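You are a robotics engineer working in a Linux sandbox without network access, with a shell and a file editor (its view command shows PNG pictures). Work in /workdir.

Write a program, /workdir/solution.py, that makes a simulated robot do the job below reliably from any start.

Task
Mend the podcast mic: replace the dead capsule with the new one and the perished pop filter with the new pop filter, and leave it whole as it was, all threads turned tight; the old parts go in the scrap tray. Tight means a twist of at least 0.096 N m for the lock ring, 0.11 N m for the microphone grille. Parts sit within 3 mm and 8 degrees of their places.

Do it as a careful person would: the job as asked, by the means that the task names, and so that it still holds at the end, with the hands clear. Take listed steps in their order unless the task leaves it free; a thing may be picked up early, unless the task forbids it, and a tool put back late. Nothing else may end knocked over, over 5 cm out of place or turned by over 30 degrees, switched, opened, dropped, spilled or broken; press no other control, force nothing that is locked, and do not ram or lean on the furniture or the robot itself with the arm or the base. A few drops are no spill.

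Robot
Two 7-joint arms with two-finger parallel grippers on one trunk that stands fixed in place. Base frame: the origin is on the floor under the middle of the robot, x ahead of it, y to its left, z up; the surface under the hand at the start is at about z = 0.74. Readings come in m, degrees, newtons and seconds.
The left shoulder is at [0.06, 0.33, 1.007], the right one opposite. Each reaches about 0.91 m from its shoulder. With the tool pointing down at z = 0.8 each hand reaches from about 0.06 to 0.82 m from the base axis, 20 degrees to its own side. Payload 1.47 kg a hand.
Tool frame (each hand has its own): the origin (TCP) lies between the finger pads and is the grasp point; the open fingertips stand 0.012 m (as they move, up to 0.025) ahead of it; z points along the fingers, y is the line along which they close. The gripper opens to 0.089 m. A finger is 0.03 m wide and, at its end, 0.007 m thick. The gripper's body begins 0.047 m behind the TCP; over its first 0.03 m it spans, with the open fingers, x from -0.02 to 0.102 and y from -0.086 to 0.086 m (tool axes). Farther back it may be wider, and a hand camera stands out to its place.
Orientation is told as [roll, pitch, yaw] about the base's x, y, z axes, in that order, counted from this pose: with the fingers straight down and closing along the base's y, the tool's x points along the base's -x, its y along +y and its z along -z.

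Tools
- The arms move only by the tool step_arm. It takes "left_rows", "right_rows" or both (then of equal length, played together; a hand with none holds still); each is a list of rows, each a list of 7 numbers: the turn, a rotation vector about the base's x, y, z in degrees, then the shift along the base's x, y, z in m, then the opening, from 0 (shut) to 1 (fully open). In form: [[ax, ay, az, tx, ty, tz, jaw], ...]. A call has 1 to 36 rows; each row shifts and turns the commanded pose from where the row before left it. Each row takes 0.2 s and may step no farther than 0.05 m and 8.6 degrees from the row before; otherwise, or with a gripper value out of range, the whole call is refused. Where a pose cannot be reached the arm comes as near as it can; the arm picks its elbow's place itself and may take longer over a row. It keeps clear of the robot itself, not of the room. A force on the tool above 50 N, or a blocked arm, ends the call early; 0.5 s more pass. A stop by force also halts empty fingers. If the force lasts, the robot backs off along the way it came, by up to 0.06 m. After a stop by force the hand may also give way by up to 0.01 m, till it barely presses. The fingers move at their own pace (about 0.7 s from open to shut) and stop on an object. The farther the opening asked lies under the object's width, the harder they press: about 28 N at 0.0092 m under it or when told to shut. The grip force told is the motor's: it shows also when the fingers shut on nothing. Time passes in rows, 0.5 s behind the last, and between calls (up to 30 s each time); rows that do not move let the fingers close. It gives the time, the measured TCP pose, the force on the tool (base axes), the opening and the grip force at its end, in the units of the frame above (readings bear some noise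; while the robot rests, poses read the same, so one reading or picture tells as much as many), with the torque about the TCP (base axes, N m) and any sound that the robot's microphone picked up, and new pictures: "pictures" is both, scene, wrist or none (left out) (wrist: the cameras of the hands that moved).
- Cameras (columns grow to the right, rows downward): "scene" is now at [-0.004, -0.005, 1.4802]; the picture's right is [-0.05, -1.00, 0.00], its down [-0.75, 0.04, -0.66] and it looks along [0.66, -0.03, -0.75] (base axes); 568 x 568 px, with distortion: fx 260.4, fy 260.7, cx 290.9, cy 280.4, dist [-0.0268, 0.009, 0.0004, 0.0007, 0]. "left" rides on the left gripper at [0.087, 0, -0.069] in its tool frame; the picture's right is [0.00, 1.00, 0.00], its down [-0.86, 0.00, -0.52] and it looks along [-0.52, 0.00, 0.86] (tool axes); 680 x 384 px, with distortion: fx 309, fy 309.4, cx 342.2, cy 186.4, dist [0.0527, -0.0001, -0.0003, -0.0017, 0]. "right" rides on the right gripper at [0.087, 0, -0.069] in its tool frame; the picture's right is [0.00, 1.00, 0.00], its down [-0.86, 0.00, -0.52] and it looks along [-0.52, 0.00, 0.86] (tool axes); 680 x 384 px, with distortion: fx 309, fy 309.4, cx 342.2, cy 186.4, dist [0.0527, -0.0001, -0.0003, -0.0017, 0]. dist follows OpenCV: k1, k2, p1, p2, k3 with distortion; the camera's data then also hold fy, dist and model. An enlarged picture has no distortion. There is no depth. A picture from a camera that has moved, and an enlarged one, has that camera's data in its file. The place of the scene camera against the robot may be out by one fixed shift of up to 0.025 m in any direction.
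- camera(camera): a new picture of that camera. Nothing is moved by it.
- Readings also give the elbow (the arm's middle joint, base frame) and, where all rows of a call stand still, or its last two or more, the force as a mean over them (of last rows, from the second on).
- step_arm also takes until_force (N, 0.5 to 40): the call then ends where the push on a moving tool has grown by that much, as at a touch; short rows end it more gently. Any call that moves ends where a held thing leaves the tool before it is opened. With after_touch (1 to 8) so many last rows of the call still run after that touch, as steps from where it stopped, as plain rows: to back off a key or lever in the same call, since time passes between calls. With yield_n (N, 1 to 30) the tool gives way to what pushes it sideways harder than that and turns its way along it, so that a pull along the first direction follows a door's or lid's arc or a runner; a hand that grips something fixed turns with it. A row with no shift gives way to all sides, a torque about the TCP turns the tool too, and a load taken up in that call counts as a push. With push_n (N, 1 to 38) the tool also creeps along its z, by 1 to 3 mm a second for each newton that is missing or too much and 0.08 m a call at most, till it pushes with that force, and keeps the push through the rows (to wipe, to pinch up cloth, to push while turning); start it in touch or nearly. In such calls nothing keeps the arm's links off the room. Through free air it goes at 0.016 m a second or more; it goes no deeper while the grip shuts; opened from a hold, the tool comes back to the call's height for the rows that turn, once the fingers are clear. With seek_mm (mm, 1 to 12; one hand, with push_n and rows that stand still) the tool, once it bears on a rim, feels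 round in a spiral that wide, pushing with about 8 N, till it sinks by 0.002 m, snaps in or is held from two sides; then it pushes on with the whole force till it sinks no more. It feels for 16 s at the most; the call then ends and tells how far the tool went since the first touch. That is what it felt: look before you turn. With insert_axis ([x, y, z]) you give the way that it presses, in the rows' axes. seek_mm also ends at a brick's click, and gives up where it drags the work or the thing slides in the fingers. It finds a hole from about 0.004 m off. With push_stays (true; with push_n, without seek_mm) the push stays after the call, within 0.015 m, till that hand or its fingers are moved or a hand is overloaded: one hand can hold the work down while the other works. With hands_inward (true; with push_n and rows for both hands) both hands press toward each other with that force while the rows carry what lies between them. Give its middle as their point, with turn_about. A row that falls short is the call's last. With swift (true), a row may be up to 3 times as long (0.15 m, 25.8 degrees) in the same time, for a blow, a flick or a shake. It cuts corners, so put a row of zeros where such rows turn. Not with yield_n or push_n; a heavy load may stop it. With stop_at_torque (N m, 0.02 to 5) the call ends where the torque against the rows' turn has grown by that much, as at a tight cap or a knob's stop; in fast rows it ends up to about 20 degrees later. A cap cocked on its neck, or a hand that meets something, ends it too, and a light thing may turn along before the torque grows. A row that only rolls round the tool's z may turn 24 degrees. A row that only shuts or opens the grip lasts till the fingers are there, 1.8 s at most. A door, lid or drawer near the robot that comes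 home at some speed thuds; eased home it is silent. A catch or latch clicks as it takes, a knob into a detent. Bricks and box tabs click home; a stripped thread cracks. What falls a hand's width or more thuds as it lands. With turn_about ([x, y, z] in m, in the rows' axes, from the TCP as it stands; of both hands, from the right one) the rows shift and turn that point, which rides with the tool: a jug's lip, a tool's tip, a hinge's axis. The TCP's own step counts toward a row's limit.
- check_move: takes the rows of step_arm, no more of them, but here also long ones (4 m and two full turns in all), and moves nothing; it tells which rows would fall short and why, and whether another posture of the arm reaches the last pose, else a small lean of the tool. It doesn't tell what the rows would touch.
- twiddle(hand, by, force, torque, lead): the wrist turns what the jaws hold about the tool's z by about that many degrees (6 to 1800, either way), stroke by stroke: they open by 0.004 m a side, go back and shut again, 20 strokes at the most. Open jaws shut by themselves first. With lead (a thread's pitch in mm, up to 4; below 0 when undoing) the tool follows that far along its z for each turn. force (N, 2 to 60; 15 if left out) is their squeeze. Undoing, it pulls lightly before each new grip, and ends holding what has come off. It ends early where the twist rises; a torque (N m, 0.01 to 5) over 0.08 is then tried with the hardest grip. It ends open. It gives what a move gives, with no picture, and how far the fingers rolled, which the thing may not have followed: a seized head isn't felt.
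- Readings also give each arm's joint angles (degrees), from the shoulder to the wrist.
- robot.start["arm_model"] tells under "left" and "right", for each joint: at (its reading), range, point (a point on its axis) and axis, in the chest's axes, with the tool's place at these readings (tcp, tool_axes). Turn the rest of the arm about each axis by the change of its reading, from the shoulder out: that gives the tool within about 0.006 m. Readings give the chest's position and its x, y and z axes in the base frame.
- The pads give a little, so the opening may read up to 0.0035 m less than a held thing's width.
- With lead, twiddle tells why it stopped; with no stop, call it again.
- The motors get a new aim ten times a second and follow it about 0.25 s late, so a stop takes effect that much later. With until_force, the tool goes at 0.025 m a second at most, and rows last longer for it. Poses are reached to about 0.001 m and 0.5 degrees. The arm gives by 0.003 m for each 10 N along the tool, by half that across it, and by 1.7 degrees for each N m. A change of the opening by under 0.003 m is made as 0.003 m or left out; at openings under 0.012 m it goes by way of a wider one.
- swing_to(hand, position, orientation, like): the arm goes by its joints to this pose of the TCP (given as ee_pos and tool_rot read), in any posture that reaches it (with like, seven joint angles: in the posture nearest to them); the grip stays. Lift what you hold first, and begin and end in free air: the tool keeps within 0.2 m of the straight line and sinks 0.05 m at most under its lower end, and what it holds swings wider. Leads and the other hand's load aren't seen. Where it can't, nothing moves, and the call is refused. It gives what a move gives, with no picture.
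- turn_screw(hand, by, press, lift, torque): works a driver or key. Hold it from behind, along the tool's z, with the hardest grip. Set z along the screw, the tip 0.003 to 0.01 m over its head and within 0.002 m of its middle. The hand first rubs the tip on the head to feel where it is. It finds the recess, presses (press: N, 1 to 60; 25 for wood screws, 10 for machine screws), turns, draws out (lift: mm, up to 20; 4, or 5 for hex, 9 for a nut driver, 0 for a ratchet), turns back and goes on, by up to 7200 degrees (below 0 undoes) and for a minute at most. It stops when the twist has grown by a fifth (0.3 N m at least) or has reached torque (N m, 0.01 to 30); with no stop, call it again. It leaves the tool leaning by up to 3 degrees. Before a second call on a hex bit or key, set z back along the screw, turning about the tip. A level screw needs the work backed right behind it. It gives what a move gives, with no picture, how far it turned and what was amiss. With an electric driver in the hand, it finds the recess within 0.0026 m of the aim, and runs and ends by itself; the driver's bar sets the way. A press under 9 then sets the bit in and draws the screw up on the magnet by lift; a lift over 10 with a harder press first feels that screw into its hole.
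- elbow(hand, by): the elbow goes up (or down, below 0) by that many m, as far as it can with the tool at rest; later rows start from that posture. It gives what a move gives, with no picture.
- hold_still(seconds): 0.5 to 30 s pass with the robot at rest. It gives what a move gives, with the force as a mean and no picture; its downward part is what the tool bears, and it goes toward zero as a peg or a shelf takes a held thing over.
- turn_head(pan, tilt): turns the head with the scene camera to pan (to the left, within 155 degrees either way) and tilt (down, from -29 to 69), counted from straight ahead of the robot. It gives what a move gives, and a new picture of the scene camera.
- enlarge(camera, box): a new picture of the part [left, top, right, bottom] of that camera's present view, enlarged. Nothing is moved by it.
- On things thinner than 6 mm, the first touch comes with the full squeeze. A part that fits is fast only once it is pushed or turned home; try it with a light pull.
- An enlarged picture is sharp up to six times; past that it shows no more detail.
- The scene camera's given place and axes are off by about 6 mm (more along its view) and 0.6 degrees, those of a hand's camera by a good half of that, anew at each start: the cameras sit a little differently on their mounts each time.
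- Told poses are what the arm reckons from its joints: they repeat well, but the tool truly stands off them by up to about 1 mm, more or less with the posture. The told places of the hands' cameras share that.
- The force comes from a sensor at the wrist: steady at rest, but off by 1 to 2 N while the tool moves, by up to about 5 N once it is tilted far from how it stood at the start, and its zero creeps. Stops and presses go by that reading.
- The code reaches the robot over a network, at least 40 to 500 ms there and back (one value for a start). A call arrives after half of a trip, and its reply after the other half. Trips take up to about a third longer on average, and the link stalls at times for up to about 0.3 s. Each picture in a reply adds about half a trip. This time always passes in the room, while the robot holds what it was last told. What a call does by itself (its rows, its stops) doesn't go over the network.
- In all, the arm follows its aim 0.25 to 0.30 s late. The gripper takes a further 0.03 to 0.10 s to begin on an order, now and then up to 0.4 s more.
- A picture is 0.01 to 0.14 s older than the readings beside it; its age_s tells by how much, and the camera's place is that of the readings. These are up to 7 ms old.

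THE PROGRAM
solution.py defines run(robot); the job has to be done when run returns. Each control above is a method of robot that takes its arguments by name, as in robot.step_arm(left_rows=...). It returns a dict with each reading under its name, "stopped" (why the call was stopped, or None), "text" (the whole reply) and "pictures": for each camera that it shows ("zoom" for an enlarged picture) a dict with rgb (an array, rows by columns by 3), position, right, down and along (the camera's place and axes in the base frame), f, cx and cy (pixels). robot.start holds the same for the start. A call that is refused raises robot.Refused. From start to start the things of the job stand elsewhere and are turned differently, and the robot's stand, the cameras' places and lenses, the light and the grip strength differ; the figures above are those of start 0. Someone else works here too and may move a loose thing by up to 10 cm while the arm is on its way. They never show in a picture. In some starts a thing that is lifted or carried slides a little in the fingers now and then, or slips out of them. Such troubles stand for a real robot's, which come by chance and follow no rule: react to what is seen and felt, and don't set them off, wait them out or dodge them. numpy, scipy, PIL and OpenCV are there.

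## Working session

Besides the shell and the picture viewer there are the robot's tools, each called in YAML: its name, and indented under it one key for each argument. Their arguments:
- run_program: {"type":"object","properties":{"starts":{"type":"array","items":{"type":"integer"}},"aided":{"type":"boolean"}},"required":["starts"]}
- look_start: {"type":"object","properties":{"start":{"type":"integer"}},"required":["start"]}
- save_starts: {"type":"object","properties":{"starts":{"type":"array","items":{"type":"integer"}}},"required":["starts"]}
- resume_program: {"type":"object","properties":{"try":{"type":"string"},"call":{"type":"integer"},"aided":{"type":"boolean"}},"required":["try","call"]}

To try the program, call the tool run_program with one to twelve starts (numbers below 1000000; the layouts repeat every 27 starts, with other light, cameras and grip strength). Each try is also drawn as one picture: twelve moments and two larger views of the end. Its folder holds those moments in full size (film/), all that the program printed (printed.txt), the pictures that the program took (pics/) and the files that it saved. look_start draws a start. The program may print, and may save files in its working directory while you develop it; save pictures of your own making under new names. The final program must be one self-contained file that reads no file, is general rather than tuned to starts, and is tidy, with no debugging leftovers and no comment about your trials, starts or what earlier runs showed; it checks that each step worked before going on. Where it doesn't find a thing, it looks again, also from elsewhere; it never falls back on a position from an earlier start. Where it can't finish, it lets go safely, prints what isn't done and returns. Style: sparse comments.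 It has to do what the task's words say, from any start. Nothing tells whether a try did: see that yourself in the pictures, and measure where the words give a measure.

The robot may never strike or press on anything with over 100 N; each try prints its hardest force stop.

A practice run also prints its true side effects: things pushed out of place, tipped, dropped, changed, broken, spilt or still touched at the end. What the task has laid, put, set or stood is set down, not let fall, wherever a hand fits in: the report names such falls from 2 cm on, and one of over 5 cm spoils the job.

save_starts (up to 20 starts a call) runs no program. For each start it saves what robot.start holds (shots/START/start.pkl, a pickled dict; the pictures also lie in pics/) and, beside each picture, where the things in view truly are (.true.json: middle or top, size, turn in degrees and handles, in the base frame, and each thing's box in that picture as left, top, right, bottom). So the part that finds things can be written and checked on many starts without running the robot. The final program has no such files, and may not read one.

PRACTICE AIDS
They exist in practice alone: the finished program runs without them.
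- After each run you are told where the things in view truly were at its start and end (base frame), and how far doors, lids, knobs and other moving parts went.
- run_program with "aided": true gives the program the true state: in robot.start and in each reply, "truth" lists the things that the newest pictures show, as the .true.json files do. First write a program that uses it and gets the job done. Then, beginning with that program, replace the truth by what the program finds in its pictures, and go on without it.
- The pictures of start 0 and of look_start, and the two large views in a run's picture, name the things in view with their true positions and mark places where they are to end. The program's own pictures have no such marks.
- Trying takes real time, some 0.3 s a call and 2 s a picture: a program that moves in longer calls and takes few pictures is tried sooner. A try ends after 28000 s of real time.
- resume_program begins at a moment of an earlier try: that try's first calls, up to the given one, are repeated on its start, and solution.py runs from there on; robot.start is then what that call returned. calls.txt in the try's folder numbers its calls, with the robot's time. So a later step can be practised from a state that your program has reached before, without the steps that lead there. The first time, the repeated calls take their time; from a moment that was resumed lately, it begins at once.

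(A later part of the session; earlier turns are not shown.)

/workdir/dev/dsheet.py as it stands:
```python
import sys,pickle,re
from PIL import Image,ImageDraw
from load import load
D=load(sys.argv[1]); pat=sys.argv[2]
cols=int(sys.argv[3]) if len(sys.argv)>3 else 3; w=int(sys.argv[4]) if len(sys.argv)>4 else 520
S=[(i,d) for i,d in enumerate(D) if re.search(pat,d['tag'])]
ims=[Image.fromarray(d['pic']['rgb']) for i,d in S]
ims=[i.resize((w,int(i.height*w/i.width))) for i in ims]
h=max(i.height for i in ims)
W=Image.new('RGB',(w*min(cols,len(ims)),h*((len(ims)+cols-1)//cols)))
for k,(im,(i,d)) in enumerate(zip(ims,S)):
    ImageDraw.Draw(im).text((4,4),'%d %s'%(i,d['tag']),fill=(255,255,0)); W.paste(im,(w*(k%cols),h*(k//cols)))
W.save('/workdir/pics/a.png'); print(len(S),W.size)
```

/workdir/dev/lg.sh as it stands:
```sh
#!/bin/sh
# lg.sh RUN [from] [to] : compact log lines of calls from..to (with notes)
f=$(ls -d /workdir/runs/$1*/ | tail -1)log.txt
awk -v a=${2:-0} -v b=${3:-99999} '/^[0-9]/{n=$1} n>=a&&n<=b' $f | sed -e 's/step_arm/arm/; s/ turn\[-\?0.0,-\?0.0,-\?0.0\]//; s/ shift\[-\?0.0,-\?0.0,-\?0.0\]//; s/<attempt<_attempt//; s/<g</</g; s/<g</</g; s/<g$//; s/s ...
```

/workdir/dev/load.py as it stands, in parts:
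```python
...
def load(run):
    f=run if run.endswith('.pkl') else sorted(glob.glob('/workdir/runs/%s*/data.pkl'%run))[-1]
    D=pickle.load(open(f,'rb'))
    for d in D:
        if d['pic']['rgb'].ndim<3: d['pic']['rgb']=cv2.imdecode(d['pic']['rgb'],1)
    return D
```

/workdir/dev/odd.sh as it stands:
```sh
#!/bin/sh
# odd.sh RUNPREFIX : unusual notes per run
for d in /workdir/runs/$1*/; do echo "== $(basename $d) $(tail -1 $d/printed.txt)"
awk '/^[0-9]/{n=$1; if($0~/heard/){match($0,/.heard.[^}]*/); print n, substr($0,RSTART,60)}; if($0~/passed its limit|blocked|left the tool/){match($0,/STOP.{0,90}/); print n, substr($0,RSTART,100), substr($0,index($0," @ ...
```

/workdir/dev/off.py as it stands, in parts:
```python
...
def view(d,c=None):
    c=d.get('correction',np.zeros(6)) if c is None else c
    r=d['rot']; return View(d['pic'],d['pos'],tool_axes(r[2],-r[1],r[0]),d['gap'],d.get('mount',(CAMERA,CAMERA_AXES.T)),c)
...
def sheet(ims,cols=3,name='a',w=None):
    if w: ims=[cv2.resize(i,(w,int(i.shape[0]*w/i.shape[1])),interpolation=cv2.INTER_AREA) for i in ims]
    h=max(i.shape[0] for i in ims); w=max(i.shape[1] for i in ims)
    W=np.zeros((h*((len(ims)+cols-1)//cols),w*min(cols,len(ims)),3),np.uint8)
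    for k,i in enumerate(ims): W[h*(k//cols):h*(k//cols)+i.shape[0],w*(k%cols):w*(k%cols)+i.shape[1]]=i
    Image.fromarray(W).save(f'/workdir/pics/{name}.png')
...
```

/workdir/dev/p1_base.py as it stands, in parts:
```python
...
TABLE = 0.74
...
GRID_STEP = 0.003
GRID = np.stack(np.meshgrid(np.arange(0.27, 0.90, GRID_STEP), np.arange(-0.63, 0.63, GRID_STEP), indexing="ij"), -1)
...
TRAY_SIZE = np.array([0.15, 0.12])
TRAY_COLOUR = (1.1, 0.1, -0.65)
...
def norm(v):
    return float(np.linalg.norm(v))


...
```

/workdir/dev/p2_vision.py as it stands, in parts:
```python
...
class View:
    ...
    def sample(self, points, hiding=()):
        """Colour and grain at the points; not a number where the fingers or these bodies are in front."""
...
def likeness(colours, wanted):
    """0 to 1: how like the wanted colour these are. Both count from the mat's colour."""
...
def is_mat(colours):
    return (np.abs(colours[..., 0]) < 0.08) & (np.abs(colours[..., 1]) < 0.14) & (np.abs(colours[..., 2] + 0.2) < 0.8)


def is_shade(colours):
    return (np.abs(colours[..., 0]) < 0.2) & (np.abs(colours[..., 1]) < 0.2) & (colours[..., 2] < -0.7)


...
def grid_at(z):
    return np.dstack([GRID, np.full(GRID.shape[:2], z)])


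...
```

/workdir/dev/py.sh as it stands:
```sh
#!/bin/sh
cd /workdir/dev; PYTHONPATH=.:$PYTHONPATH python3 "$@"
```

```bash
cd /workdir/dev; ./odd.sh 064 | cut -c1-230 | head -70; W=220 ./lg.sh 064_start1 98 118
```

```text
== 064_start1 t 254 calls 152 cpu 12
38 # INSPECT foam windshield False held [0.1, 0.0, 32.2] err[0.6, 0.1, -3.1] tilt0 q0.80 d[4.2, -0.5, 4.4] t8.5 | col[0.34, -0.72, -1.01, 0.03] n107 True
43 STOP stopped in row 17 (left hand): the held thing left the tool; the commanded pose is now the meas  @_iplay<move<lower<set_down<park<g
113 # DROP resonator cap [0.6537, 0.235, 0.8622]
114 'heard': 'thud'} @_iplay<move<go<set_down<park<g
115 # !! park raised the resonator cap slipped out of the fingers
== 064_start6 t 618 calls 313 cpu 31
41 STOP stopped in row 17 (left hand): the held thing left the tool; the commanded pose is now the meas  @_iplay<move<lower<set_down<park<g
235 # DROP damping ring [0.636, 0.0989, 0.9253]
== 064_start9 t 749 calls 338 cpu 286
91 # DROP perished pop filter [0.5607, 0.0545, 0.9237]
92 'heard': 'thud'} @_iplay<move<go<fly<travel<set_down
98 # !! inspect raised the perished pop filter slipped out of the fingers
98 # !! park raised the perished pop filter slipped out of the fingers
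103 # ONMIC perished pop filter None err[10.7, -175.7, 125.0] tilt0 q0.36 d[0.1, -0.6, -2.0] t0.0
199 # DROP dead capsule [0.6091, 0.5548, 0.9059]
210 # SIGHT dead capsule False upright 0 [0.876, -0.048, 0.7588] err[270.0, -602.0, -13.1] tilt21 q0.40 d[10.5, -5.7, 0.0] t0.0 | REC flipped q0.48 e2.2
211 # SIGHT dead capsule False upright 0 [0.855, -0.066, 0.7588] err[249.0, -620.0, -13.1] tilt21 q0.29 d[2.3, 10.1, 0.0] t0.0 | REC lying q0.24 e1.0
214 # SIGHT dead capsule False upright 0 [0.879, -0.054, 0.7588] err[273.0, -608.0, -13.1] tilt21 q0.21 d[1.2, 0.8, 0.0] t0.0 | REC lying q0.24 e1.0
215 # SIGHT dead capsule False upright 0 [0.852, -0.048, 0.7588] err[246.0, -602.0, -13.1] tilt21 q0.27 d[2.8, -6.8, 0.0] t0.0 | REC lying q0.26 e0.9
219 # SIGHT dead capsule False upright 0 [0.864, 0.054, 0.7588] truth? unseen q0.24 d[5.8, -3.7, 0.0] t0.0 | REC lying q0.28 e0.1
220 # SIGHT dead capsule False upright 0 [0.897, 0.054, 0.7588] truth? unseen q0.21 d[-4.0, -5.7, 0.0] t0.0 | REC lying q0.26 e0.1
221 # SIGHT dead capsule False upright 0 [0.849, -0.321, 0.7588] truth? unseen q0.00 d[0.0, 0.0, 0.0] t0.0 | REC upright q0.00 e-inf
225 # SIGHT dead capsule False upright 0 [0.636, 0.096, 0.7588] truth? unseen q0.36 d[-7.2, 7.9, 0.0] t0.0 | REC lying q0.32 e0.3
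226 # SIGHT dead capsule False upright 0 [0.858, -0.036, 0.7588] truth? unseen q0.32 d[12.7, 1.6, 0.0] t0.0 | REC lying q0.34 e1.5
227 # SIGHT dead capsule False upright 0 [0.876, -0.243, 0.7588] truth? unseen q0.24 d[0.3, -12.1, 0.0] t0.0 | REC lying q0.30 e0.8
228 # SIGHT dead capsule False upright 0 [0.897, -0.282, 0.7588] truth? unseen q0.18 d[3.2, 0.5, 0.0] t0.0 | REC lying q0.35 e1.5
237 # SIGHT dead capsule False upright 0 [0.879, -0.042, 0.7588] err[273.0, -596.0, -13.1] tilt21 q0.26 d[8.0, -14.4, 0.0] t0.0 | REC flipped q0.39 e2.1
238 # SIGHT dead capsule False upright 0 [0.855, -0.069, 0.7588] err[249.0, -623.0, -13.1] tilt21 q0.26 d[3.2, 6.2, 0.0] t0.0 | REC lying q0.23 e1.2
241 # SIGHT dead capsule False upright 0 [0.882, -0.051, 0.7588] err[276.0, -605.0, -13.1] tilt21 q0.27 d[16.0, -1.8, 0.0] t0.0 | REC lying q0.26 e1.0
242 # SIGHT dead capsule False upright 0 [0.852, -0.057, 0.7588] err[246.0, -611.0, -13.1] tilt21 q0.27 d[4.5, 2.6, 0.0] t0.0 | REC lying q0.23 e1.1
246 # SIGHT dead capsule False upright 0 [0.897, 0.054, 0.7588] truth? unseen q0.21 d[-2.5, -5.6, 0.0] t0.0 | REC lying q0.29 e0.2
247 # SIGHT dead capsule False upright 0 [0.849, -0.288, 0.7588] truth? unseen q0.00 d[0.0, 0.0, 0.0] t0.0 | REC upright q0.00 e-inf
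248 # SIGHT dead capsule False upright 0 [0.852, -0.321, 0.7588] truth? unseen q0.00 d[0.0, 0.0, 0.0] t0.0 | REC upright q0.00 e-inf
252 # SIGHT dead capsule False upright 0 [0.645, 0.099, 0.7588] truth? unseen q0.34 d[-7.7, 7.9, 0.0] t0.0 | REC lying q0.34 e0.5
253 # SIGHT dead capsule False upright 0 [0.867, -0.255, 0.7588] truth? unseen q0.27 d[9.0, -0.4, 0.0] t0.0 | REC lying q0.32 e0.7
254 # SIGHT dead capsule False upright 0 [0.897, -0.282, 0.7588] truth? unseen q0.21 d[6.7, 0.1, 0.0] t0.0 | REC lying q0.35 e0.8
263 # SIGHT dead capsule False upright 0 [0.879, -0.048, 0.7588] err[273.0, -602.0, -13.1] tilt21 q0.18 d[6.1, 0.6, 0.0] t0.0 | REC lying q0.27 e1.7
264 # SIGHT dead capsule False upright 0 [0.855, -0.066, 0.7588] err[249.0, -620.0, -13.1] tilt21 q0.25 d[3.5, 8.1, 0.0] t0.0 | REC lying q0.26 e1.6
267 # SIGHT dead capsule False upright 0 [0.879, -0.054, 0.7588] err[273.0, -608.0, -13.1] tilt21 q0.22 d[4.4, -1.3, 0.0] t0.0 | REC lying q0.22 e1.1
271 # SIGHT dead capsule False upright 0 [0.864, 0.054, 0.7588] truth? unseen q0.24 d[5.0, -3.5, 0.0] t0.0 | REC lying q0.30 e-0.1
272 # SIGHT dead capsule False upright 0 [0.897, 0.054, 0.7588] truth? unseen q0.23 d[-9.7, -6.5, 0.0] t0.0 | REC lying q0.30 e-0.1
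273 # SIGHT dead capsule False upright 0 [0.846, -0.282, 0.7588] truth? unseen q0.00 d[0.0, 0.0, 0.0] t0.0 | REC upright q0.00 e-inf
274 # SIGHT dead capsule False upright 0 [0.855, -0.324, 0.7588] truth? unseen q0.00 d[0.0, 0.0, 0.0] t0.0 | REC upright q0.00 e-inf
278 # SIGHT dead capsule False upright 0 [0.639, 0.099, 0.7588] truth? unseen q0.36 d[-12.0, 5.5, 0.0] t0.0 | REC lying q0.62 e0.7
279 # SIGHT dead capsule False upright 0 [0.879, -0.273, 0.7588] truth? unseen q0.25 d[-0.9, 15.2, 0.0] t0.0 | REC lying q0.29 e0.8
288 # SIGHT dead capsule False upright 0 [0.882, -0.039, 0.7588] err[276.0, -593.0, -13.1] tilt21 q0.22 d[5.3, -7.2, 0.0] t0.0 | REC lying q0.26 e0.9
289 # SIGHT dead capsule False upright 0 [0.855, -0.051, 0.7588] err[249.0, -605.0, -13.1] tilt21 q0.25 d[4.8, -5.7, 0.0] t0.0 | REC lying q0.26 e1.5
292 # SIGHT dead capsule False upright 0 [0.882, -0.051, 0.7588] err[276.0, -605.0, -13.1] tilt21 q0.29 d[14.5, -1.9, 0.0] t0.0 | REC lying q0.22 e1.2
293 # SIGHT dead capsule False upright 0 [0.852, -0.048, 0.7588] err[246.0, -602.0, -13.1] tilt21 q0.28 d[3.2, -6.3, 0.0] t0.0 | REC lying q0.27 e1.3
297 # SIGHT dead capsule False upright 0 [0.873, 0.054, 0.7588] truth? unseen q0.22 d[2.3, -3.6, 0.0] t0.0 | REC lying q0.27 e-0.0
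298 # SIGHT dead capsule False upright 0 [0.897, 0.054, 0.7588] truth? unseen q0.23 d[-8.8, -5.9, 0.0] t0.0 | REC lying q0.30 e0.2
299 # SIGHT dead capsule False upright 0 [0.849, -0.291, 0.7588] truth? unseen q0.00 d[0.0, 0.0, 0.0] t0.0 | REC upright q0.00 e-inf
303 # SIGHT dead capsule False upright 0 [0.639, 0.099, 0.7588] truth? unseen q0.37 d[-11.7, 4.4, 0.0] t0.0 | REC lying q0.33 e0.6
304 # SIGHT dead capsule False upright 0 [0.864, -0.252, 0.7588] truth? unseen q0.26 d[12.5, -3.7, 0.0] t0.0 | REC lying q0.25 e0.3
305 # SIGHT dead capsule False upright 0 [0.897, -0.231, 0.7588] truth? unseen q0.19 d[9.4, -1.6, 0.0] t0.0 | REC lying q0.31 e1.2
306 # SIGHT dead capsule False upright 0 [0.888, -0.279, 0.7588] truth? unseen q0.20 d[-0.2, -0.6, 0.0] t0.0 | REC lying q0.27 e0.4
315 # SIGHT dead capsule False upright 0 [0.882, -0.039, 0.7588] err[276.0, -593.0, -13.1] tilt21 q0.28 d[15.5, -4.0, 0.0] t0.0 | REC lying q0.26 e0.9
316 # SIGHT dead capsule False upright 0 [0.849, -0.345, 0.7588] err[243.0, -899.0, -13.1] tilt21 q0.19 d[12.9, -10.0, 0.0] t0.0 | REC lying q0.18 e0.2
319 # SIGHT dead capsule False upright 0 [0.882, -0.051, 0.7588] err[276.0, -605.0, -13.1] tilt21 q0.28 d[15.5, -2.7, 0.0] t0.0 | REC lying q0.22 e1.1
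320 # SIGHT dead capsule False upright 0 [0.852, -0.063, 0.7588] err[246.0, -617.0, -13.1] tilt21 q0.26 d[4.4, 5.1, 0.0] t0.0 | REC lying q0.20 e0.7
324 # SIGHT dead capsule False upright 0 [0.897, 0.054, 0.7588] truth? unseen q0.21 d[-8.9, -8.9, 0.0] t0.0 | REC lying q0.30 e0.4
325 # SIGHT dead capsule False upright 0 [0.849, -0.291, 0.7588] truth? unseen q0.00 d[0.0, 0.0, 0.0] t0.0 | REC upright q0.00 e-inf
326 # SIGHT dead capsule False upright 0 [0.855, -0.327, 0.7588] truth? unseen q0.00 d[0.0, 0.0, 0.0] t0.0 | REC upright q0.00 e-inf
331 # SIGHT dead capsule False upright 0 [0.633, 0.096, 0.7588] truth? unseen q0.36 d[-6.4, 7.4, 0.0] t0.0 | REC lying q0.33 e0.8
332 # SIGHT dead capsule False upright 0 [0.861, -0.078, 0.7588] truth? unseen q0.25 d[-1.8, 6.6, 0.0] t0.0 | REC lying q0.35 e2.3
333 # SIGHT dead capsule False upright 0 [0.867, -0.255, 0.7588] truth? unseen q0.25 d[8.4, -0.1, 0.0] t0.0 | REC lying q0.32 e0.9
334 # SIGHT dead capsule False upright 0 [0.897, -0.282, 0.7588] truth? unseen q0.20 d[10.8, -0.9, 0.0] t0.0 | REC lying q0.36 e1.7
98 178.0 arm L n1 jaw0.0480 -> p[0.522,0.3597,0.7725] r[0.0,0.1,88.8] F[-0.1,-0.2,0.1] M[0.03,-0.02,0.01] gap0.048 g0.1 j[39,25,-42,129,29,36,-116] @_iplay<jaws<set_down<scrap<take_off<attempt
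99 179.5 arm L n3 shift[0.0,0.0,50.0] jaw0.0480 -> p[0.5214,0.36,0.8225] r[0.0,0.1,88.8] F[-0.1,0.0,0.2] M[0.0,-0.02,0.0] gap0.048 g0.1 j[46,18,-50,128,20,42,-110] @_iplay<move<go<set_down<scrap<take_off
100 179.5 enlarge L box=[237,139,450,259] pic35 @zoom<sight<set_down<scrap<take_off
# SIGHT perished pop filter True upright 0 [0.5219, 0.3593, 0.753] err[-0.1, 0.3, 0.0] tilt0 q0.98 d[-0.1, -0.8, 0.0] t0.0
# ==== STEP take_off resonator cap t 179.5 call 101
101 182.0 arm L n4 shift[0.0,0.0,91.5] jaw0.0430 -> p[0.5217,0.3604,0.9141] r[0.0,0.1,88.7] F[-0.2,-0.3,-0.2] M[0.04,-0.04,0.01] gap0.0433 g0.0 j[51,4,-55,124,4,54,-98] @_iplay<move<go<fly<travel<go_over_mic
102 183.6 arm L n4 turn[0.0,-0.0,-70.0] jaw0.0430 -> p[0.5221,0.3597,0.9139] r[-0.1,0.0,18.5] F[-0.2,-0.3,0.2] M[0.07,-0.03,0.01] gap0.0433 g0.0 j[44,3,-49,124,3,54,-168] @_iplay<move<go<fly<travel<go_over_mic
103 186.5 arm L n10 turn[0.0,0.0,-26.2] shift[97.2,-261.8,11.1] jaw0.0430 -> p[0.6198,0.0983,0.9253] r[-0.1,0.0,-7.5] F[-0.2,-0.1,0.0] M[0.02,-0.03,0.02] gap0.0433 g0.0 j[46,32,-32,85,18,68,-175] @_iplay<move<go<fly<trav
104 186.5 enlarge L box=[163,24,524,228] pic36 @zoom<go_over_mic<pull_off<take_off<attempt
# MIC [0.6192, 0.0983] true [0.619, 0.098, 0.795] yaw -51.0 q0.91 d[0.3, 0.2, 0.0] t0.0
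105 189.6 arm L n8 shift[0.0,0.1,-32.6] jaw0.0430 until_force=6 -> p[0.6194,0.0984,0.8921] r[-0.1,0.0,-7.4] F[0.1,-0.2,0.0] M[0.03,0.01,0.01] gap0.0433 g0.2 j[46,33,-30,88,18,63,-176] @_iplay<move<lower<pull_off<take_off
106 190.8 arm L n1 jaw0.0210 -> p[0.6194,0.0983,0.8922] r[-0.1,-0.1,-7.5] F[0.2,-0.1,0.0] M[0.02,0.02,0.01] gap0.0265 g19.6 j[46,33,-30,88,18,63,-176] @_iplay<jaws<close_on<pull_off<take_off<attempt
107 192.1 arm L n2 shift[0.0,0.0,9.4] jaw0.0210 until_force=8 -> p[0.619,0.0982,0.9016] r[-0.1,-0.1,-7.4] F[-0.5,-0.2,0.0] M[0.03,-0.09,0.0] gap0.0265 g19.6 j[46,33,-30,88,18,64,-176] @_iplay<move<pull_off<take_off
108 193.3 arm L n2 shift[0.0,0.0,15.0] jaw0.0210 -> p[0.6191,0.0985,0.9172] r[-0.1,-0.1,-7.5] F[-0.5,0.0,-0.2] M[0.0,-0.08,0.02] gap0.0265 g19.4 j[46,32,-30,86,17,66,-175] @_iplay<move<go<pull_off<take_off<attempt
109 193.3 enlarge L box=[193,172,498,344] pic37 @zoom<inspect<pull_off<take_off<attempt
# INSPECT resonator cap True held [0.0, 0.0, 26.2] err[0.1, 0.5, -0.7] tilt0 q0.95 d[0.0, -0.0, 4.4] t0.3
110 196.3 arm L n7 turn[0.0,0.0,23.3] shift[34.9,135.6,-5.0] jaw0.0210 -> p[0.654,0.2341,0.9121] r[0.0,0.1,15.7] F[-0.4,0.4,0.0] M[-0.05,-0.07,0.01] gap0.0265 g20.2 j[35,32,-34,87,19,66,-167] @_iplay<move<go<fly<travel<s
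111 196.3 camera L pic38 @look<set_down<park<take_off<attempt
112 196.3 enlarge L box=[193,172,498,344] pic39 @zoom<inspect<set_down<park
# INSPECT resonator cap True held [0.0, 0.0, 26.2] err[-0.1, 1.1, 0.2] tilt0 q0.96 d[0.0, 0.0, 4.4] t0.2
113 199.0 arm L n3 shift[0.0,0.0,-49.1] jaw0.0210 -> p[0.6537,0.235,0.8622] r[0.0,0.1,15.7] F[-0.3,-0.4,0.5] M[0.06,-0.05,0.0] gap0.0265 g19.6 j[36,36,-34,91,22,60,-169] @_iplay<move<go<set_down<park
# DROP resonator cap [0.6537, 0.235, 0.8622]
114 200.7 arm L n1 jaw0.0385 -> p[0.6535,0.2345,0.8624] r[0.0,0.1,15.7] F[-0.2,-0.3,0.3] M[0.05,-0.03,0.01] gap0.0388 g0.0 j[36,36,-34,91,22,60,-169] EXTRA {'heard': 'thud'} @_iplay<move<go<set_down<park
115 201.9 arm L n1 jaw0.0210 -> p[0.6536,0.2345,0.8624] r[0.0,0.1,15.7] F[-0.2,-0.5,0.4] M[0.08,-0.04,0.01] gap0.0209 g0.2 j[36,36,-34,91,22,60,-169] @_iplay<move<go<set_down<park
# !! park raised the resonator cap slipped out of the fingers
116 203.2 arm L n1 jaw0.0329 -> p[0.6539,0.2345,0.8625] r[0.1,0.1,15.7] F[-0.3,-0.3,0.3] M[0.06,-0.06,0.01] gap0.0328 g0.0 j[36,36,-34,91,22,60,-169] @_iplay<jaws<recover<_attempt2
117 205.0 arm L n5 turn[0.0,-0.1,-0.0] shift[0.0,0.0,48.3] jaw0.0329 -> p[0.6539,0.2336,0.9109] r[0.0,-0.3,15.7] F[-0.5,-0.3,0.4] M[0.06,-0.08,0.01] gap0.0328 g0.0 j[36,32,-34,88,19,66,-167] @_iplay<move<recover<_attempt
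118 207.1 arm L n6 turn[0.0,0.0,-23.2] shift[-34.4,-136.2,14.3] jaw0.0329 -> p[0.6195,0.0972,0.9253] r[0.0,-0.4,-7.5] F[-0.4,0.3,-0.3] M[-0.03,-0.05,0.01] gap0.0328 g0.0 j[45,31,-30,86,16,67,-175] @_iplay<move<go<fly<tra
```

```bash
cd /workdir/dev; ./py.sh dsheet.py 064_start1 'take_off' 5 320 >/dev/null; cat load.py off.py; ./py.sh - <<'EOF'
from load import load
D=load('064_start1')
for i,d in enumerate(D):
    if i>=28 and i<44: print(i,d['call'],d['tag'])
EOF
```

```text
import pickle,glob,cv2,numpy as np
def load(run):
    f=run if run.endswith('.pkl') else sorted(glob.glob('/workdir/runs/%s*/data.pkl'%run))[-1]
    D=pickle.load(open(f,'rb'))
    for d in D:
        if d['pic']['rgb'].ndim<3: d['pic']['rgb']=cv2.imdecode(d['pic']['rgb'],1)
    return D
"""offline helpers"""
import sys,os,json,glob; sys.path.insert(0,'/workdir/dev')
from load import load
from PIL import Image
for f in ('p1_base','p2_vision','shapes'):
    if os.path.exists(f'/workdir/dev/{f}.py'): exec(compile(open(f'/workdir/dev/{f}.py').read(),f,'exec'))
np.set_printoptions(precision=2,suppress=True,linewidth=170)
CAMERA=np.array([0.087,0,-0.069]); CAMERA_AXES=np.array([[0.0,1.0,0.0],[-0.855,0.0,-0.5186],[-0.5186,0.0,0.855]])
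def view(d,c=None):
    c=d.get('correction',np.zeros(6)) if c is None else c
    r=d['rot']; return View(d['pic'],d['pos'],tool_axes(r[2],-r[1],r[0]),d['gap'],d.get('mount',(CAMERA,CAMERA_AXES.T)),c)
def draw(v,bodies,others=(),gain=1.6,up=1,crop=None,text=''):
    im=np.clip(v.rgb*gain,0,255).astype(np.uint8)
    if up!=1: im=cv2.resize(im,None,fx=up,fy=up,interpolation=cv2.INTER_CUBIC)
    for b in bodies:
        P,N=v.edges(b,[o for o in list(bodies)+list(others) if o is not b])
        for u in v.project(P): cv2.circle(im,tuple(((u+.5)*up*8-4).round().astype(int)),8,(255,0,255),-1,cv2.LINE_AA,3)
    if crop is not None:
        c=(v.project(bodies[0].middle)*up).astype(int); h=int(crop*v.scale(bodies[0].middle)*up)
        im=cv2.resize(cv2.getRectSubPix(im,(2*h,2*h),(float(c[0]),float(c[1]))),(440,440),interpolation=cv2.INTER_AREA)
    cv2.putText(im,text,(3,14),0,0.45,(255,255,0),1)
    return im
def sheet(ims,cols=3,name='a',w=None):
    if w: ims=[cv2.resize(i,(w,int(i.shape[0]*w/i.shape[1])),interpolation=cv2.INTER_AREA) for i in ims]
    h=max(i.shape[0] for i in ims); w=max(i.shape[1] for i in ims)
    W=np.zeros((h*((len(ims)+cols-1)//cols),w*min(cols,len(ims)),3),np.uint8)
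    for k,i in enumerate(ims): W[h*(k//cols):h*(k//cols)+i.shape[0],w*(k%cols):w*(k%cols)+i.shape[1]]=i
    Image.fromarray(W).save(f'/workdir/pics/{name}.png')
XY=np.eye(3)[:2]
def rough(views,m):
    A=[];b=[]
    for v in views:
        v.correct(np.zeros(6)); f=v.search(Body(FOAM,at(m,0.846)),np.eye(3),0.02); f,q=v.fit(f,np.eye(3))
        A.append(np.hstack([np.eye(3)[:,:2],-v.tool])); b.append(f.foot-UP*0.846)
    p=np.linalg.lstsq(np.vstack(A),np.concatenate(b),rcond=None)[0]
    return p[:2],np.r_[p[2:],0,0,0]
def stats(v,b,others=()):
    P,N,T,W=v.match(b,others,0.0015); e=v.misfit(P,N,T)*1000
    L=(P-b.foot)@b.axes; out=np.sign(((v.project(P+0.001*(L*[1,1,0]/np.hypot(L[:,0],L[:,1])[:,None])@b.axes.T)-v.project(P))*N).sum(1))
    eye=(v.eye-b.foot)@b.axes; ang=np.abs(wrapped(np.degrees(np.arctan2(L[:,1],L[:,0])-np.arctan2(eye[1],eye[0]))))
    return np.c_[np.hypot(L[:,0],L[:,1])*1000,L[:,2]*1000,ang,-e*out,W]
def table(S,shape):
    S=np.vstack(S); used=np.zeros(len(S),bool)
    for r,z in shape.corners*1000:
        k=(abs(S[:,0]-r)<0.02)&(abs(S[:,1]-z)<0.02); used|=k
        if k.any(): print('  r%.1f z%.1f'%(r,z),' '.join('%3d:%5.2f(%d w%.1f)'%(a,np.median(S[j,3]),j.sum(),S[j,4].mean()) for a in range(0,180,30) for j in [k&(S[:,2]>=a)&(S[:,2]<a+30.01)] if j.any()))
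    k=~used
    if k.any(): print('  sides',' '.join('z%d:%5.2f(%d w%.1f)'%(a,np.median(S[j,3]),j.sum(),S[j,4].mean()) for a in range(0,70,8) for j in [k&(S[:,1]>=a)&(S[:,1]<a+8)] if j.any()))
28 75 zoom<inspect<g<set_down<park<g zoom
29 80 zoom<sight<g<set_down<park<g zoom
30 81 map
31 83 zoom<go_over_mic<g<pull_off<take_off<attempt zoom
32 91 zoom<inspect<g<pull_off<take_off<attempt zoom
33 94 look<set_down<scrap<take_off<attempt<_attempt left
34 95 zoom<inspect<g<set_down<scrap<take_off zoom
35 100 zoom<sight<g<set_down<scrap<take_off zoom
36 104 zoom<go_over_mic<g<pull_off<take_off<attempt zoom
37 109 zoom<inspect<g<pull_off<take_off<attempt zoom
38 111 look<set_down<park<g<take_off<attempt left
39 112 zoom<inspect<g<set_down<park<g zoom
40 119 zoom<go_over_mic<g<take_off<attempt<_attempt zoom
41 120 zoom<seen_on_mic<g<take_off<attempt<_attempt zoom
42 122 zoom<go_over_mic<g<pull_off<take_off<attempt zoom
43 128 zoom<go_over_mic<g<pull_off<take_off<attempt zoom
```

```bash
cd /workdir/dev; W=200 ./lg.sh 064_start1 119 124 | grep '^#'; W=220 ./lg.sh 064_start6 228 250 | cut -c1-200; W=220 ./lg.sh 064_start9 186 209| cut -c1-200; ./py.sh - <<'EOF'
from off import *
D=load('064_start1'); ims=[D[41]['pic']['rgb']]
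D=load('064_start6'); ims+=[d['pic']['rgb'] for d in D if 236<=d['call']<=246 and d['tag']!='map'][:4]
D=load('064_start9'); ims+=[d['pic']['rgb'] for d in D if 192<=d['call']<=209 and d['tag']!='map'][:4]
sheet(ims,3,w=520)
EOF
```

```text
# MIC [0.6193, 0.0976] true [0.619, 0.098, 0.795] yaw -51.0 q0.91 d[0.1, -0.8, 0.0] t0.0
# ONMIC resonator cap 0.0038 err[-5.7, -158.4, 126.6] tilt180 q0.54 d[-0.0, -0.0, 0.8] t0.0 | col[0.14, -0.0, -1.36, 0.07] n72 True
# MIC [0.6193, 0.0983] true [0.619, 0.098, 0.795] yaw -51.0 q0.90 d[-0.1, 0.8, 0.0] t0.0
228 447.8 enlarge L box=[232,187,458,314] pic71 @zoom<sight<pick<fetch<put_on
# SIGHT damping ring True upright 0 [0.5401, 0.2014, 0.7445] err[-0.9, 0.4, 0.5] tilt0 q0.98 d[0.3, 0.2, 0.0] t0.0
229 450.5 arm L n1 jaw0.0220 -> p[0.54,0.2012,0.7666] r[0.0,-0.1,10.0] F[-0.2,0.1,0.0] M[0.0,-0.02,0.0] gap0.0277 g16.6 j[24,24,-9,122,6,34,-160] @_iplay<jaws<close_on<pick<fetch<put_on
230 452.0 arm L n3 shift[0.0,0.0,20.0] jaw0.0220 -> p[0.5396,0.2012,0.7861] r[0.0,0.0,10.0] F[0.2,-0.1,0.0] M[0.02,0.03,-0.01] gap0.0277 g16.4 j[24,21,-9,122,6,37,-159] @_iplay<move<go<pick<fetch<put_
231 453.7 arm L n4 shift[0.0,0.0,125.9] jaw0.0220 -> p[0.5391,0.2012,0.9131] r[0.0,-0.1,10.0] F[0.2,-0.1,0.0] M[0.02,0.03,-0.01] gap0.0277 g16.0 j[24,8,-9,116,2,56,-156] @_iplay<move<go<fly<travel<go_
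232 456.1 arm L n7 turn[-0.0,0.0,-16.9] shift[96.3,-102.6,12.6] jaw0.0220 -> p[0.6359,0.0989,0.9252] r[0.0,-0.3,-6.8] F[0.1,-0.1,0.1] M[0.02,0.0,-0.01] gap0.0277 g16.1 j[26,31,-6,81,3,68,-167] @_iplay
233 456.1 enlarge L box=[163,19,523,222] pic72 @zoom<go_over_mic<put_on
# MIC [0.636, 0.0986] true [0.637, 0.098, 0.795] yaw -100.0 q0.93 d[0.1, 0.1, 0.0] t0.0
234 456.1 enlarge L box=[198,161,490,326] pic73 @zoom<inspect<put_on
# INSPECT damping ring True held [-0.1, -0.0, 26.6] err[-0.9, 0.9, 0.1] tilt0 q0.91 d[-0.0, 0.0, 4.3] t0.1
235 458.7 arm L n1 jaw0.0220 -> p[0.636,0.0989,0.9253] r[0.0,-0.3,-6.8] F[0.2,0.0,-0.1] M[0.0,0.03,-0.01] gap0.0277 g16.4 j[26,31,-6,81,3,68,-167] @_iplay<move<go<insert<put_on<attempt
# DROP damping ring [0.636, 0.0989, 0.9253]
236 460.0 arm L n1 jaw0.0397 -> p[0.6361,0.0989,0.9253] r[-0.2,0.2,-6.8] F[0.0,-0.2,-0.1] M[0.03,-0.01,-0.01] gap0.0395 g0.0 j[26,32,-6,80,4,68,-167] @_iplay<move<go<insert<put_on<attempt
237 461.4 arm L n1 jaw0.0220 -> p[0.636,0.0989,0.9253] r[-0.2,0.2,-6.8] F[-0.2,0.0,0.0] M[0.01,-0.03,-0.01] gap0.0217 g0.0 j[26,32,-6,80,4,68,-167] @_iplay<move<go<insert<put_on<attempt
238 462.7 arm L n1 jaw0.0337 -> p[0.636,0.0989,0.9253] r[-0.2,0.2,-6.8] F[0.0,-0.1,-0.1] M[0.02,0.0,-0.01] gap0.0334 g0.0 j[26,32,-6,80,4,68,-167] @_iplay<jaws<recover<_attempt2
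239 464.0 arm L n2 turn[0.2,-0.2,-0.0] shift[0.0,0.0,-14.6] jaw0.0337 -> p[0.6359,0.0985,0.9114] r[0.5,-0.1,-6.8] F[-0.1,-0.1,0.0] M[0.02,-0.01,-0.01] gap0.0334 g0.1 j[26,32,-6,82,3,66,-166] @_iplay<m
240 465.8 arm L n4 turn[0.0,0.0,-0.1] shift[0.0,0.0,89.3] jaw0.0337 -> p[0.6364,0.0994,1.0] r[0.5,-0.1,-6.8] F[-0.1,-0.2,0.0] M[0.04,-0.01,-0.01] gap0.0334 g0.0 j[25,31,-5,70,2,80,-166] @_iplay<move<g
241 465.8 camera L pic74 @look<spot<find<fetch<put_on<attempt
242 470.0 arm L n13 turn[-0.4,0.1,21.9] shift[-236.3,280.7,30.0] jaw0.0337 -> p[0.3997,0.3787,1.0296] r[-0.3,-0.2,14.9] F[0.0,0.1,0.0] M[-0.02,-0.01,0.0] gap0.0334 g0.1 j[14,-28,-18,132,-9,75,-165] @_
243 471.4 elbow R by=0.3 -> p[0.3997,-0.38,1.0295] r[-0.2,-0.1,-15.1] F[0.0,-0.3,0.3] M[0.06,0.02,0.01] gap0.0399 g0.0 j[18,-29,-21,132,-11,76,-163] EXTRA {'right hand out of reach,approached as far a
244 474.4 arm R n10 turn[0.2,0.0,19.9] shift[156.3,228.6,-29.5] jaw0.0396 -> p[0.5562,-0.1504,1.0] r[-0.1,0.1,5.0] F[-0.1,-0.3,0.4] M[0.06,-0.01,0.0] gap0.0399 g0.0 j[31,10,-12,99,2,71,-167] @_iplay<m
245 474.4 camera R pic75 @look<spot<find<fetch<put_on<attempt
246 478.1 arm R n10 turn[0.1,-0.1,23.4] shift[-40.1,249.3,0.0] jaw0.0396 -> p[0.5153,0.0984,1.0] r[0.0,0.1,28.3] F[0.1,-0.1,0.1] M[0.02,0.03,0.0] gap0.0399 g0.0 j[42,32,1,68,-1,80,-165] @_iplay<move<g
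247 478.1 camera R pic76 @look<spot<find<fetch<put_on<attempt
248 483.2 arm R n17 turn[0.0,-0.0,-43.2] shift[-115.7,-478.6,30.0] jaw0.0396 -> p[0.3998,-0.3806,1.0308] r[0.4,0.0,-14.6] F[0.2,0.0,0.3] M[0.02,0.04,0.0] gap0.0399 g0.0 j[20,-29,-23,132,-11,76,-163] @
249 485.5 arm L n7 turn[0.1,0.1,2.2] shift[156.2,-30.8,-29.8] jaw0.0337 -> p[0.5568,0.3483,0.9999] r[0.1,-0.1,16.9] F[0.2,0.1,0.4] M[0.0,0.03,0.0] gap0.0334 g0.0 j[17,4,-20,107,1,69,-166] @_iplay<move
250 485.5 camera L pic77 @look<spot<find<fetch<put_on<attempt
186 305.0 arm R n3 turn[-0.1,0.0,-0.0] shift[0.0,0.0,53.2] jaw0.0396 -> p[0.5218,0.195,0.8877] r[0.0,0.1,23.5] F[0.1,0.5,-0.6] M[-0.08,0.01,0.0] gap0.0394 g0.0 j[51,56,-5,45,4,79,-156] @_iplay<move<go
187 309.7 arm R n20 turn[0.0,-0.0,-38.5] shift[-122.1,-575.2,142.6] jaw0.0396 -> p[0.3998,-0.3803,1.0299] r[0.0,0.1,-15.2] F[-0.3,0.6,-0.2] M[-0.08,-0.04,0.0] gap0.0394 g0.1 j[28,-31,-30,131,-15,77,-1
188 312.2 arm L n9 turn[0.0,0.0,-6.2] shift[121.9,-184.7,-142.6] jaw0.0436 -> p[0.5222,0.1949,0.8875] r[0.1,0.0,8.7] F[-0.4,-0.2,1.0] M[-0.02,-0.08,0.0] gap0.0432 g0.1 j[35,8,-20,121,3,51,-158] @_ipla
189 313.7 arm L n4 shift[0.0,0.1,-53.4] jaw0.0436 -> p[0.5217,0.1961,0.834] r[-0.1,0.0,8.7] F[-0.3,0.0,0.5] M[-0.01,-0.05,0.0] gap0.0432 g0.1 j[34,14,-18,125,6,43,-160] @_iplay<move<go<fly<travel<pick
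190 313.7 enlarge L box=[208,106,463,250] pic64 @zoom<sight<pick<fetch<scrap
# SIGHT dead capsule True upright 0 [0.5219, 0.1954, 0.7588] err[-0.1, 0.4, -0.1] tilt0 q0.90 d[0.1, 0.0, 0.0] t0.0
191 317.3 arm L n11 shift[0.0,-0.1,-50.0] jaw0.0436 until_force=5 -> p[0.5219,0.1958,0.7833] r[-0.1,0.0,8.7] F[-0.3,-0.1,0.4] M[-0.01,-0.05,0.02] gap0.0432 g0.0 j[32,20,-16,126,10,35,-162] @_iplay<mov
192 317.3 enlarge L box=[197,164,471,318] pic65 @zoom<sight<pick<fetch<scrap
# SIGHT dead capsule True upright 0 [0.5219, 0.1951, 0.7588] err[-0.1, 0.1, -0.1] tilt0 q0.91 d[-0.1, -0.3, 0.0] t0.0
193 319.7 arm L n1 jaw0.0140 -> p[0.5219,0.1957,0.7836] r[-0.1,0.0,8.6] F[-0.2,-0.1,0.6] M[-0.01,-0.04,0.02] gap0.0207 g20.1 j[32,20,-16,126,10,35,-162] @_iplay<jaws<close_on<pick<fetch<scrap
194 321.0 arm L n3 shift[0.0,0.0,20.0] jaw0.0140 -> p[0.5217,0.1957,0.8041] r[-0.1,0.0,8.6] F[-0.3,-0.2,0.2] M[0.01,-0.05,0.01] gap0.0207 g20.2 j[32,17,-16,126,8,38,-161] @_iplay<move<go<pick<fetch<sc
195 322.6 arm L n4 shift[0.0,0.0,101.9] jaw0.0140 -> p[0.5212,0.1957,0.9055] r[-0.1,0.1,8.6] F[-0.4,-0.2,0.0] M[0.01,-0.07,0.02] gap0.0207 g20.3 j[33,6,-17,120,2,54,-157] @_iplay<move<go<fly<travel<se
196 326.0 arm L n13 turn[0.0,-0.0,38.5] shift[87.3,359.6,0.1] jaw0.0140 -> p[0.6089,0.5551,0.9057] r[0.2,-0.3,47.1] F[-0.4,-0.1,0.3] M[-0.02,-0.07,0.01] gap0.0207 g20.3 j[5,31,-34,91,18,64,-166] @_ipl
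197 326.0 camera L pic66 @look<set_down<scrap<_attempt2
198 326.0 enlarge L box=[128,113,542,346] pic67 @zoom<inspect<set_down<scrap<attempt
# INSPECT dead capsule True held [0.1, 0.0, 43.6] err[-0.2, -0.8, -0.1] tilt0 q0.87 d[-0.1, -0.1, 6.5] t0.4
199 327.8 arm L n1 jaw0.0140 -> p[0.6091,0.5548,0.9059] r[-0.2,0.1,47.1] F[-0.3,-0.2,0.4] M[0.0,-0.06,0.01] gap0.0207 g20.5 j[4,31,-34,91,19,64,-167] @_iplay<move<go<set_down<scrap<attempt
# DROP dead capsule [0.6091, 0.5548, 0.9059]
200 328.9 arm L n1 jaw0.0327 -> p[0.6091,0.5549,0.9058] r[-0.1,0.0,47.0] F[-0.4,-0.2,0.6] M[0.01,-0.08,0.01] gap0.0326 g0.0 j[4,31,-34,91,19,64,-167] @_iplay<move<go<set_down<scrap<attempt
201 330.2 arm L n1 jaw0.0140 -> p[0.6091,0.5549,0.9058] r[-0.1,0.1,47.0] F[-0.4,-0.1,0.6] M[0.0,-0.07,0.01] gap0.0136 g0.0 j[4,31,-34,91,19,64,-167] @_iplay<move<go<set_down<scrap<attempt
202 331.3 arm L n1 jaw0.0256 -> p[0.6091,0.5549,0.9058] r[-0.1,0.1,47.0] F[-0.4,-0.2,0.6] M[0.0,-0.08,0.01] gap0.0258 g0.1 j[4,31,-34,91,19,64,-167] @_iplay<jaws<recover<_attempt2
203 332.6 arm L n3 turn[0.1,0.0,-0.0] shift[0.0,0.0,-18.5] jaw0.0256 -> p[0.6093,0.5549,0.8878] r[-0.1,0.1,47.0] F[-0.3,-0.1,1.0] M[0.0,-0.05,0.02] gap0.0255 g0.1 j[4,32,-33,92,19,62,-167] @_iplay<mov
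204 334.3 arm L n5 turn[0.0,0.0,-9.7] shift[0.0,0.0,112.7] jaw0.0256 -> p[0.6091,0.5549,1.0004] r[0.0,-0.1,37.6] F[-0.2,-0.3,0.5] M[0.02,-0.04,0.01] gap0.0255 g0.1 j[3,27,-34,80,15,78,-174] @_iplay<mo
205 334.3 camera L pic68 @look<spot<find<fetch<scrap<attempt
206 337.3 arm L n10 turn[-0.0,0.1,-22.3] shift[-209.1,-174.9,29.7] jaw0.0256 -> p[0.3994,0.3805,1.0299] r[0.0,-0.3,15.3] F[-0.3,0.0,0.3] M[-0.02,-0.05,0.01] gap0.0255 g0.2 j[18,-29,-21,132,-10,76,-163
207 338.5 elbow R by=0.3 -> p[0.3998,-0.38,1.0297] r[-0.1,0.1,-15.1] F[0.0,0.2,-0.5] M[-0.05,-0.01,0.01] gap0.0394 g0.1 j[18,-29,-22,132,-11,76,-163] EXTRA {'right hand out of reach,approached as far 
208 340.2 arm R n5 turn[0.1,-0.1,-3.5] shift[93.8,22.4,-29.7] jaw0.0396 -> p[0.4939,-0.3575,1.0002] r[-0.1,0.2,-18.6] F[0.2,-0.1,-0.5] M[0.0,0.02,0.0] gap0.0394 g0.0 j[22,-8,-24,120,-4,68,-162] @_ipla
209 340.2 camera R pic69 @look<spot<find<fetch<scrap<attempt
```

View /workdir/pics/a.png

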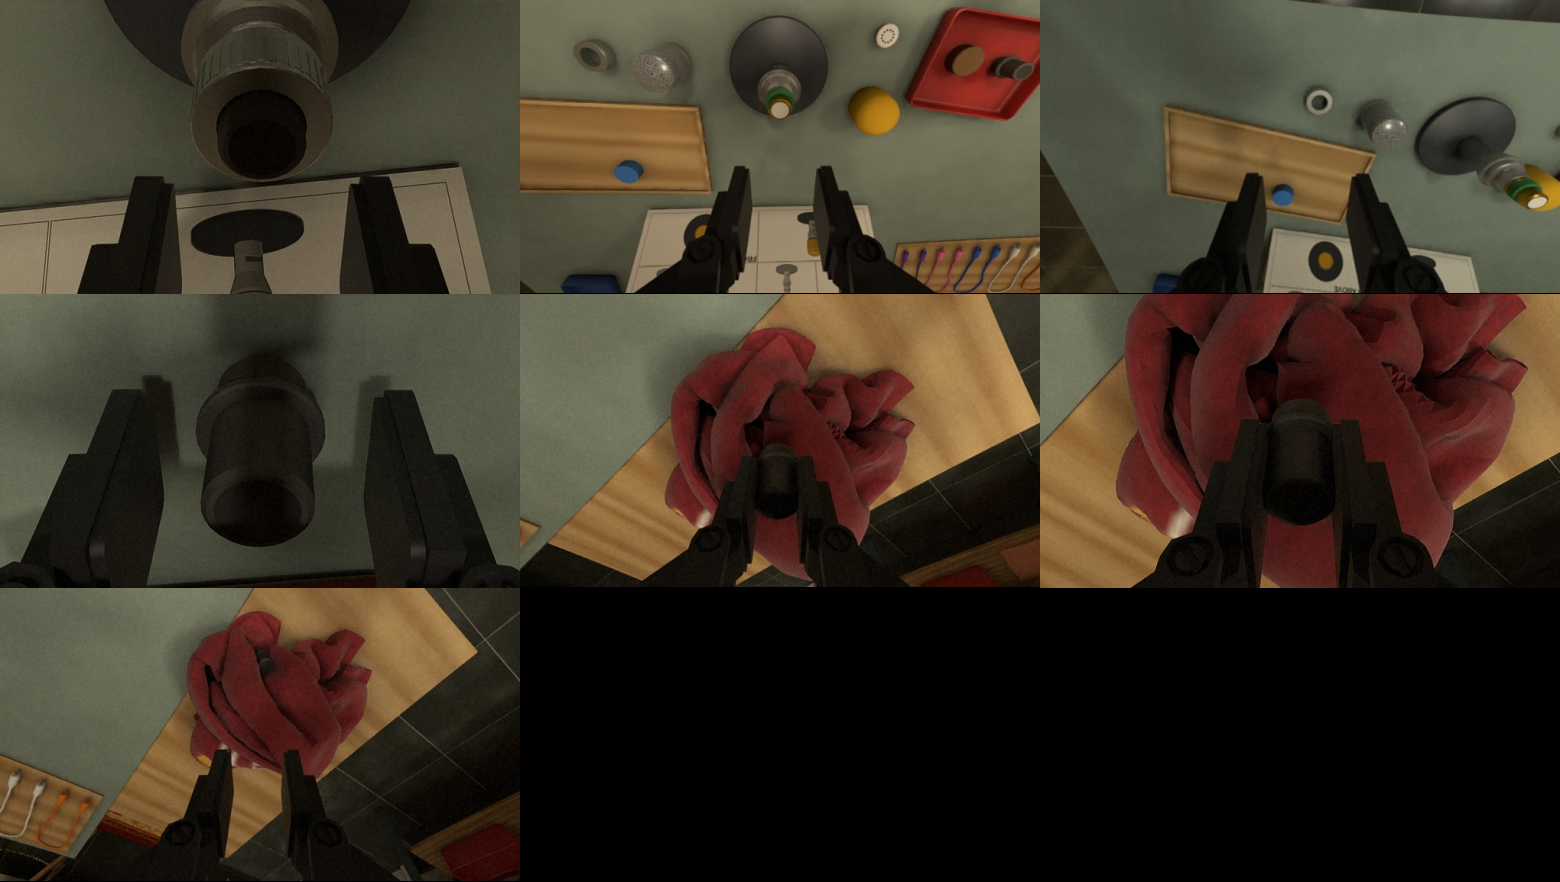

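```bash
cd /workdir/dev; cat > /tmp/tr.py <<'EOF'
from off import *
import pickle
rows=[]
for f in sorted(glob.glob('/workdir/runs/0[456][0-9]*/data.pkl')):
    run=f.split('/')[3]
    if run<'048': continue
    D=pickle.load(open(f,'rb')); mats={}
    for d in D:
        if d.get('mat') is not None: mats[d['side']]=d['mat']
    T=None
    for d in D:
        t=d.get('all',{}).get('scrap tray')
        if t: T=np.array(t['centre'][:2])
    if T is None: continue
    for i,d in enumerate(D):
        if not d['tag'].startswith('look') or d['side'] not in mats or 'mount' not in d: continue
        d['pic']['rgb']=cv2.imdecode(d['pic']['rgb'],1)
        if len(d['correction'])!=5: d['correction']=d['correction'][:5]
        v=view(d); mat=mats[d['side']]
        colours=v.sample(grid_at(TABLE+.018))-mat
        labels,count=ndimage.label(ndimage.binary_opening(likeness(colours,TRAY_COLOUR)>0.2,iterations=2))
        for label in range(1,count+1):
            m=labels==label; c=GRID[m].astype(np.float32)
            middle,sides,angle=cv2.minAreaRect(c)
            size=norm(np.sort(sides)[::-1]-TRAY_SIZE); fill=len(c)*GRID_STEP**2/np.prod(TRAY_SIZE)
            misfit=size+.03*(1-fill)
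            if misfit>.05: continue
            box=np.zeros(m.shape,np.uint8); cv2.fillConvexPoly(box,((cv2.boxPoints((middle,sides,angle))-GRID[0,0])/GRID_STEP)[:,::-1].round().astype(np.int32),1)
            ring=ndimage.binary_dilation(box,iterations=9)&~ndimage.binary_dilation(box,iterations=4)
            rc=colours[ring]; seen=~np.isnan(rc[:,0])
            hull=cv2.contourArea(cv2.convexHull(c))/(sides[0]*sides[1])
            rows.append((run,i,d['tag'][:22],norm(np.array(middle)-T),misfit,size,fill,hull,(is_mat(rc)|is_shade(rc))[seen].mean(),is_mat(rc)[seen].mean(),seen.mean(),*np.median(colours[m],0)))
pickle.dump(rows,open('/tmp/tr.pkl','wb'))
EOF
time ./py.sh /tmp/tr.py; ./py.sh - <<'EOF'
import pickle,numpy as np
np.set_printoptions(precision=3,suppress=True,linewidth=200)
R=pickle.load(open('/tmp/tr.pkl','rb')); A=np.array([r[3:] for r in R],float)
print('err misfit size fill hull matshade mat seen col')
for name,k in (('true',A[:,0]<.04),('false',A[:,0]>=.04)):
    print(name,k.sum()); print(np.percentile(A[k],[0,2,10,50,90,98,100],axis=0))
k=[i for i,r in enumerate(R) if 'look_round' in r[2] and A[i,0]<.04]
print('survey',len(k)); print(np.percentile(A[k],[0,2,10,50,90,98,100],axis=0))
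for lo,hi in ((0,.012),(.012,.016),(.016,.02),(.02,.03),(.03,.04)):
    k=(A[:,0]<.04)&(A[:,1]>=lo)&(A[:,1]<hi); print(lo,hi,k.sum(),np.percentile(A[k,0],[50,90,100]))
EOF
```

```text
err misfit size fill hull matshade mat seen col
true 249
[[ 0.     0.004  0.002  0.472  0.602  0.646  0.597  0.124  0.731 -0.076 -1.07   0.012]
 [ 0.001  0.005  0.004  0.51   0.685  0.768  0.742  0.496  0.811 -0.07  -0.967  0.015]
 [ 0.001  0.007  0.005  0.674  0.772  0.862  0.832  0.604  0.925 -0.06  -0.86   0.02 ]
 [ 0.004  0.016  0.013  0.905  0.907  1.     0.997  0.768  1.103 -0.025 -0.602  0.044]
 [ 0.024  0.035  0.028  1.097  0.972  1.     1.     0.971  1.206  0.017 -0.426  0.066]
 [ 0.036  0.047  0.039  1.164  0.977  1.     1.     1.     1.245  0.04  -0.28   0.076]
 [ 0.038  0.05   0.05   1.244  0.986  1.     1.     1.     1.253  0.049 -0.237  0.083]]
false 13
[[ 0.044  0.013  0.004  0.404  0.671  0.247  0.247  0.378  0.789 -0.07  -0.986  0.033]
 [ 0.045  0.014  0.005  0.43   0.672  0.263  0.262  0.382  0.798 -0.07  -0.979  0.037]
 [ 0.049  0.021  0.011  0.515  0.676  0.366  0.354  0.396  0.827 -0.068 -0.958  0.051]
 [ 0.361  0.044  0.034  0.59   0.764  0.634  0.634  0.507  0.882  0.089 -0.838  0.057]
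 [ 0.408  0.049  0.037  0.708  0.845  0.993  0.993  0.66   1.164  0.103 -0.691  0.083]
 [ 0.432  0.05   0.037  0.918  0.861  1.     1.     0.779  1.247  0.107 -0.652  0.092]
 [ 0.44   0.05   0.037  0.984  0.861  1.     1.     0.815  1.273  0.108 -0.641  0.095]]
survey 65
[[ 0.001  0.005  0.002  0.604  0.672  0.975  0.975  0.496  0.999 -0.076 -0.818  0.031]
 [ 0.002  0.006  0.008  0.681  0.697  0.995  0.98   0.6    1.029 -0.07  -0.782  0.033]
 [ 0.002  0.007  0.009  0.807  0.781  1.     0.997  0.632  1.063 -0.06  -0.725  0.04 ]
 [ 0.005  0.014  0.015  1.073  0.955  1.     1.     0.902  1.157 -0.046 -0.555  0.055]
 [ 0.022  0.03   0.029  1.149  0.974  1.     1.     1.     1.207 -0.015 -0.397  0.066]
 [ 0.036  0.049  0.043  1.175  0.975  1.     1.     1.     1.241 -0.009 -0.288  0.073]
 [ 0.038  0.05   0.05   1.217  0.977  1.     1.     1.     1.253 -0.004 -0.263  0.076]]
0 0.012 93 [0.002 0.01  0.024]
0.012 0.016 34 [0.004 0.009 0.017]
0.016 0.02 24 [0.007 0.025 0.027]
0.02 0.03 61 [0.005 0.024 0.036]
0.03 0.04 24 [0.019 0.032 0.036]
real	0m34.084s
user	0m34.010s
sys	0m1.043s
```

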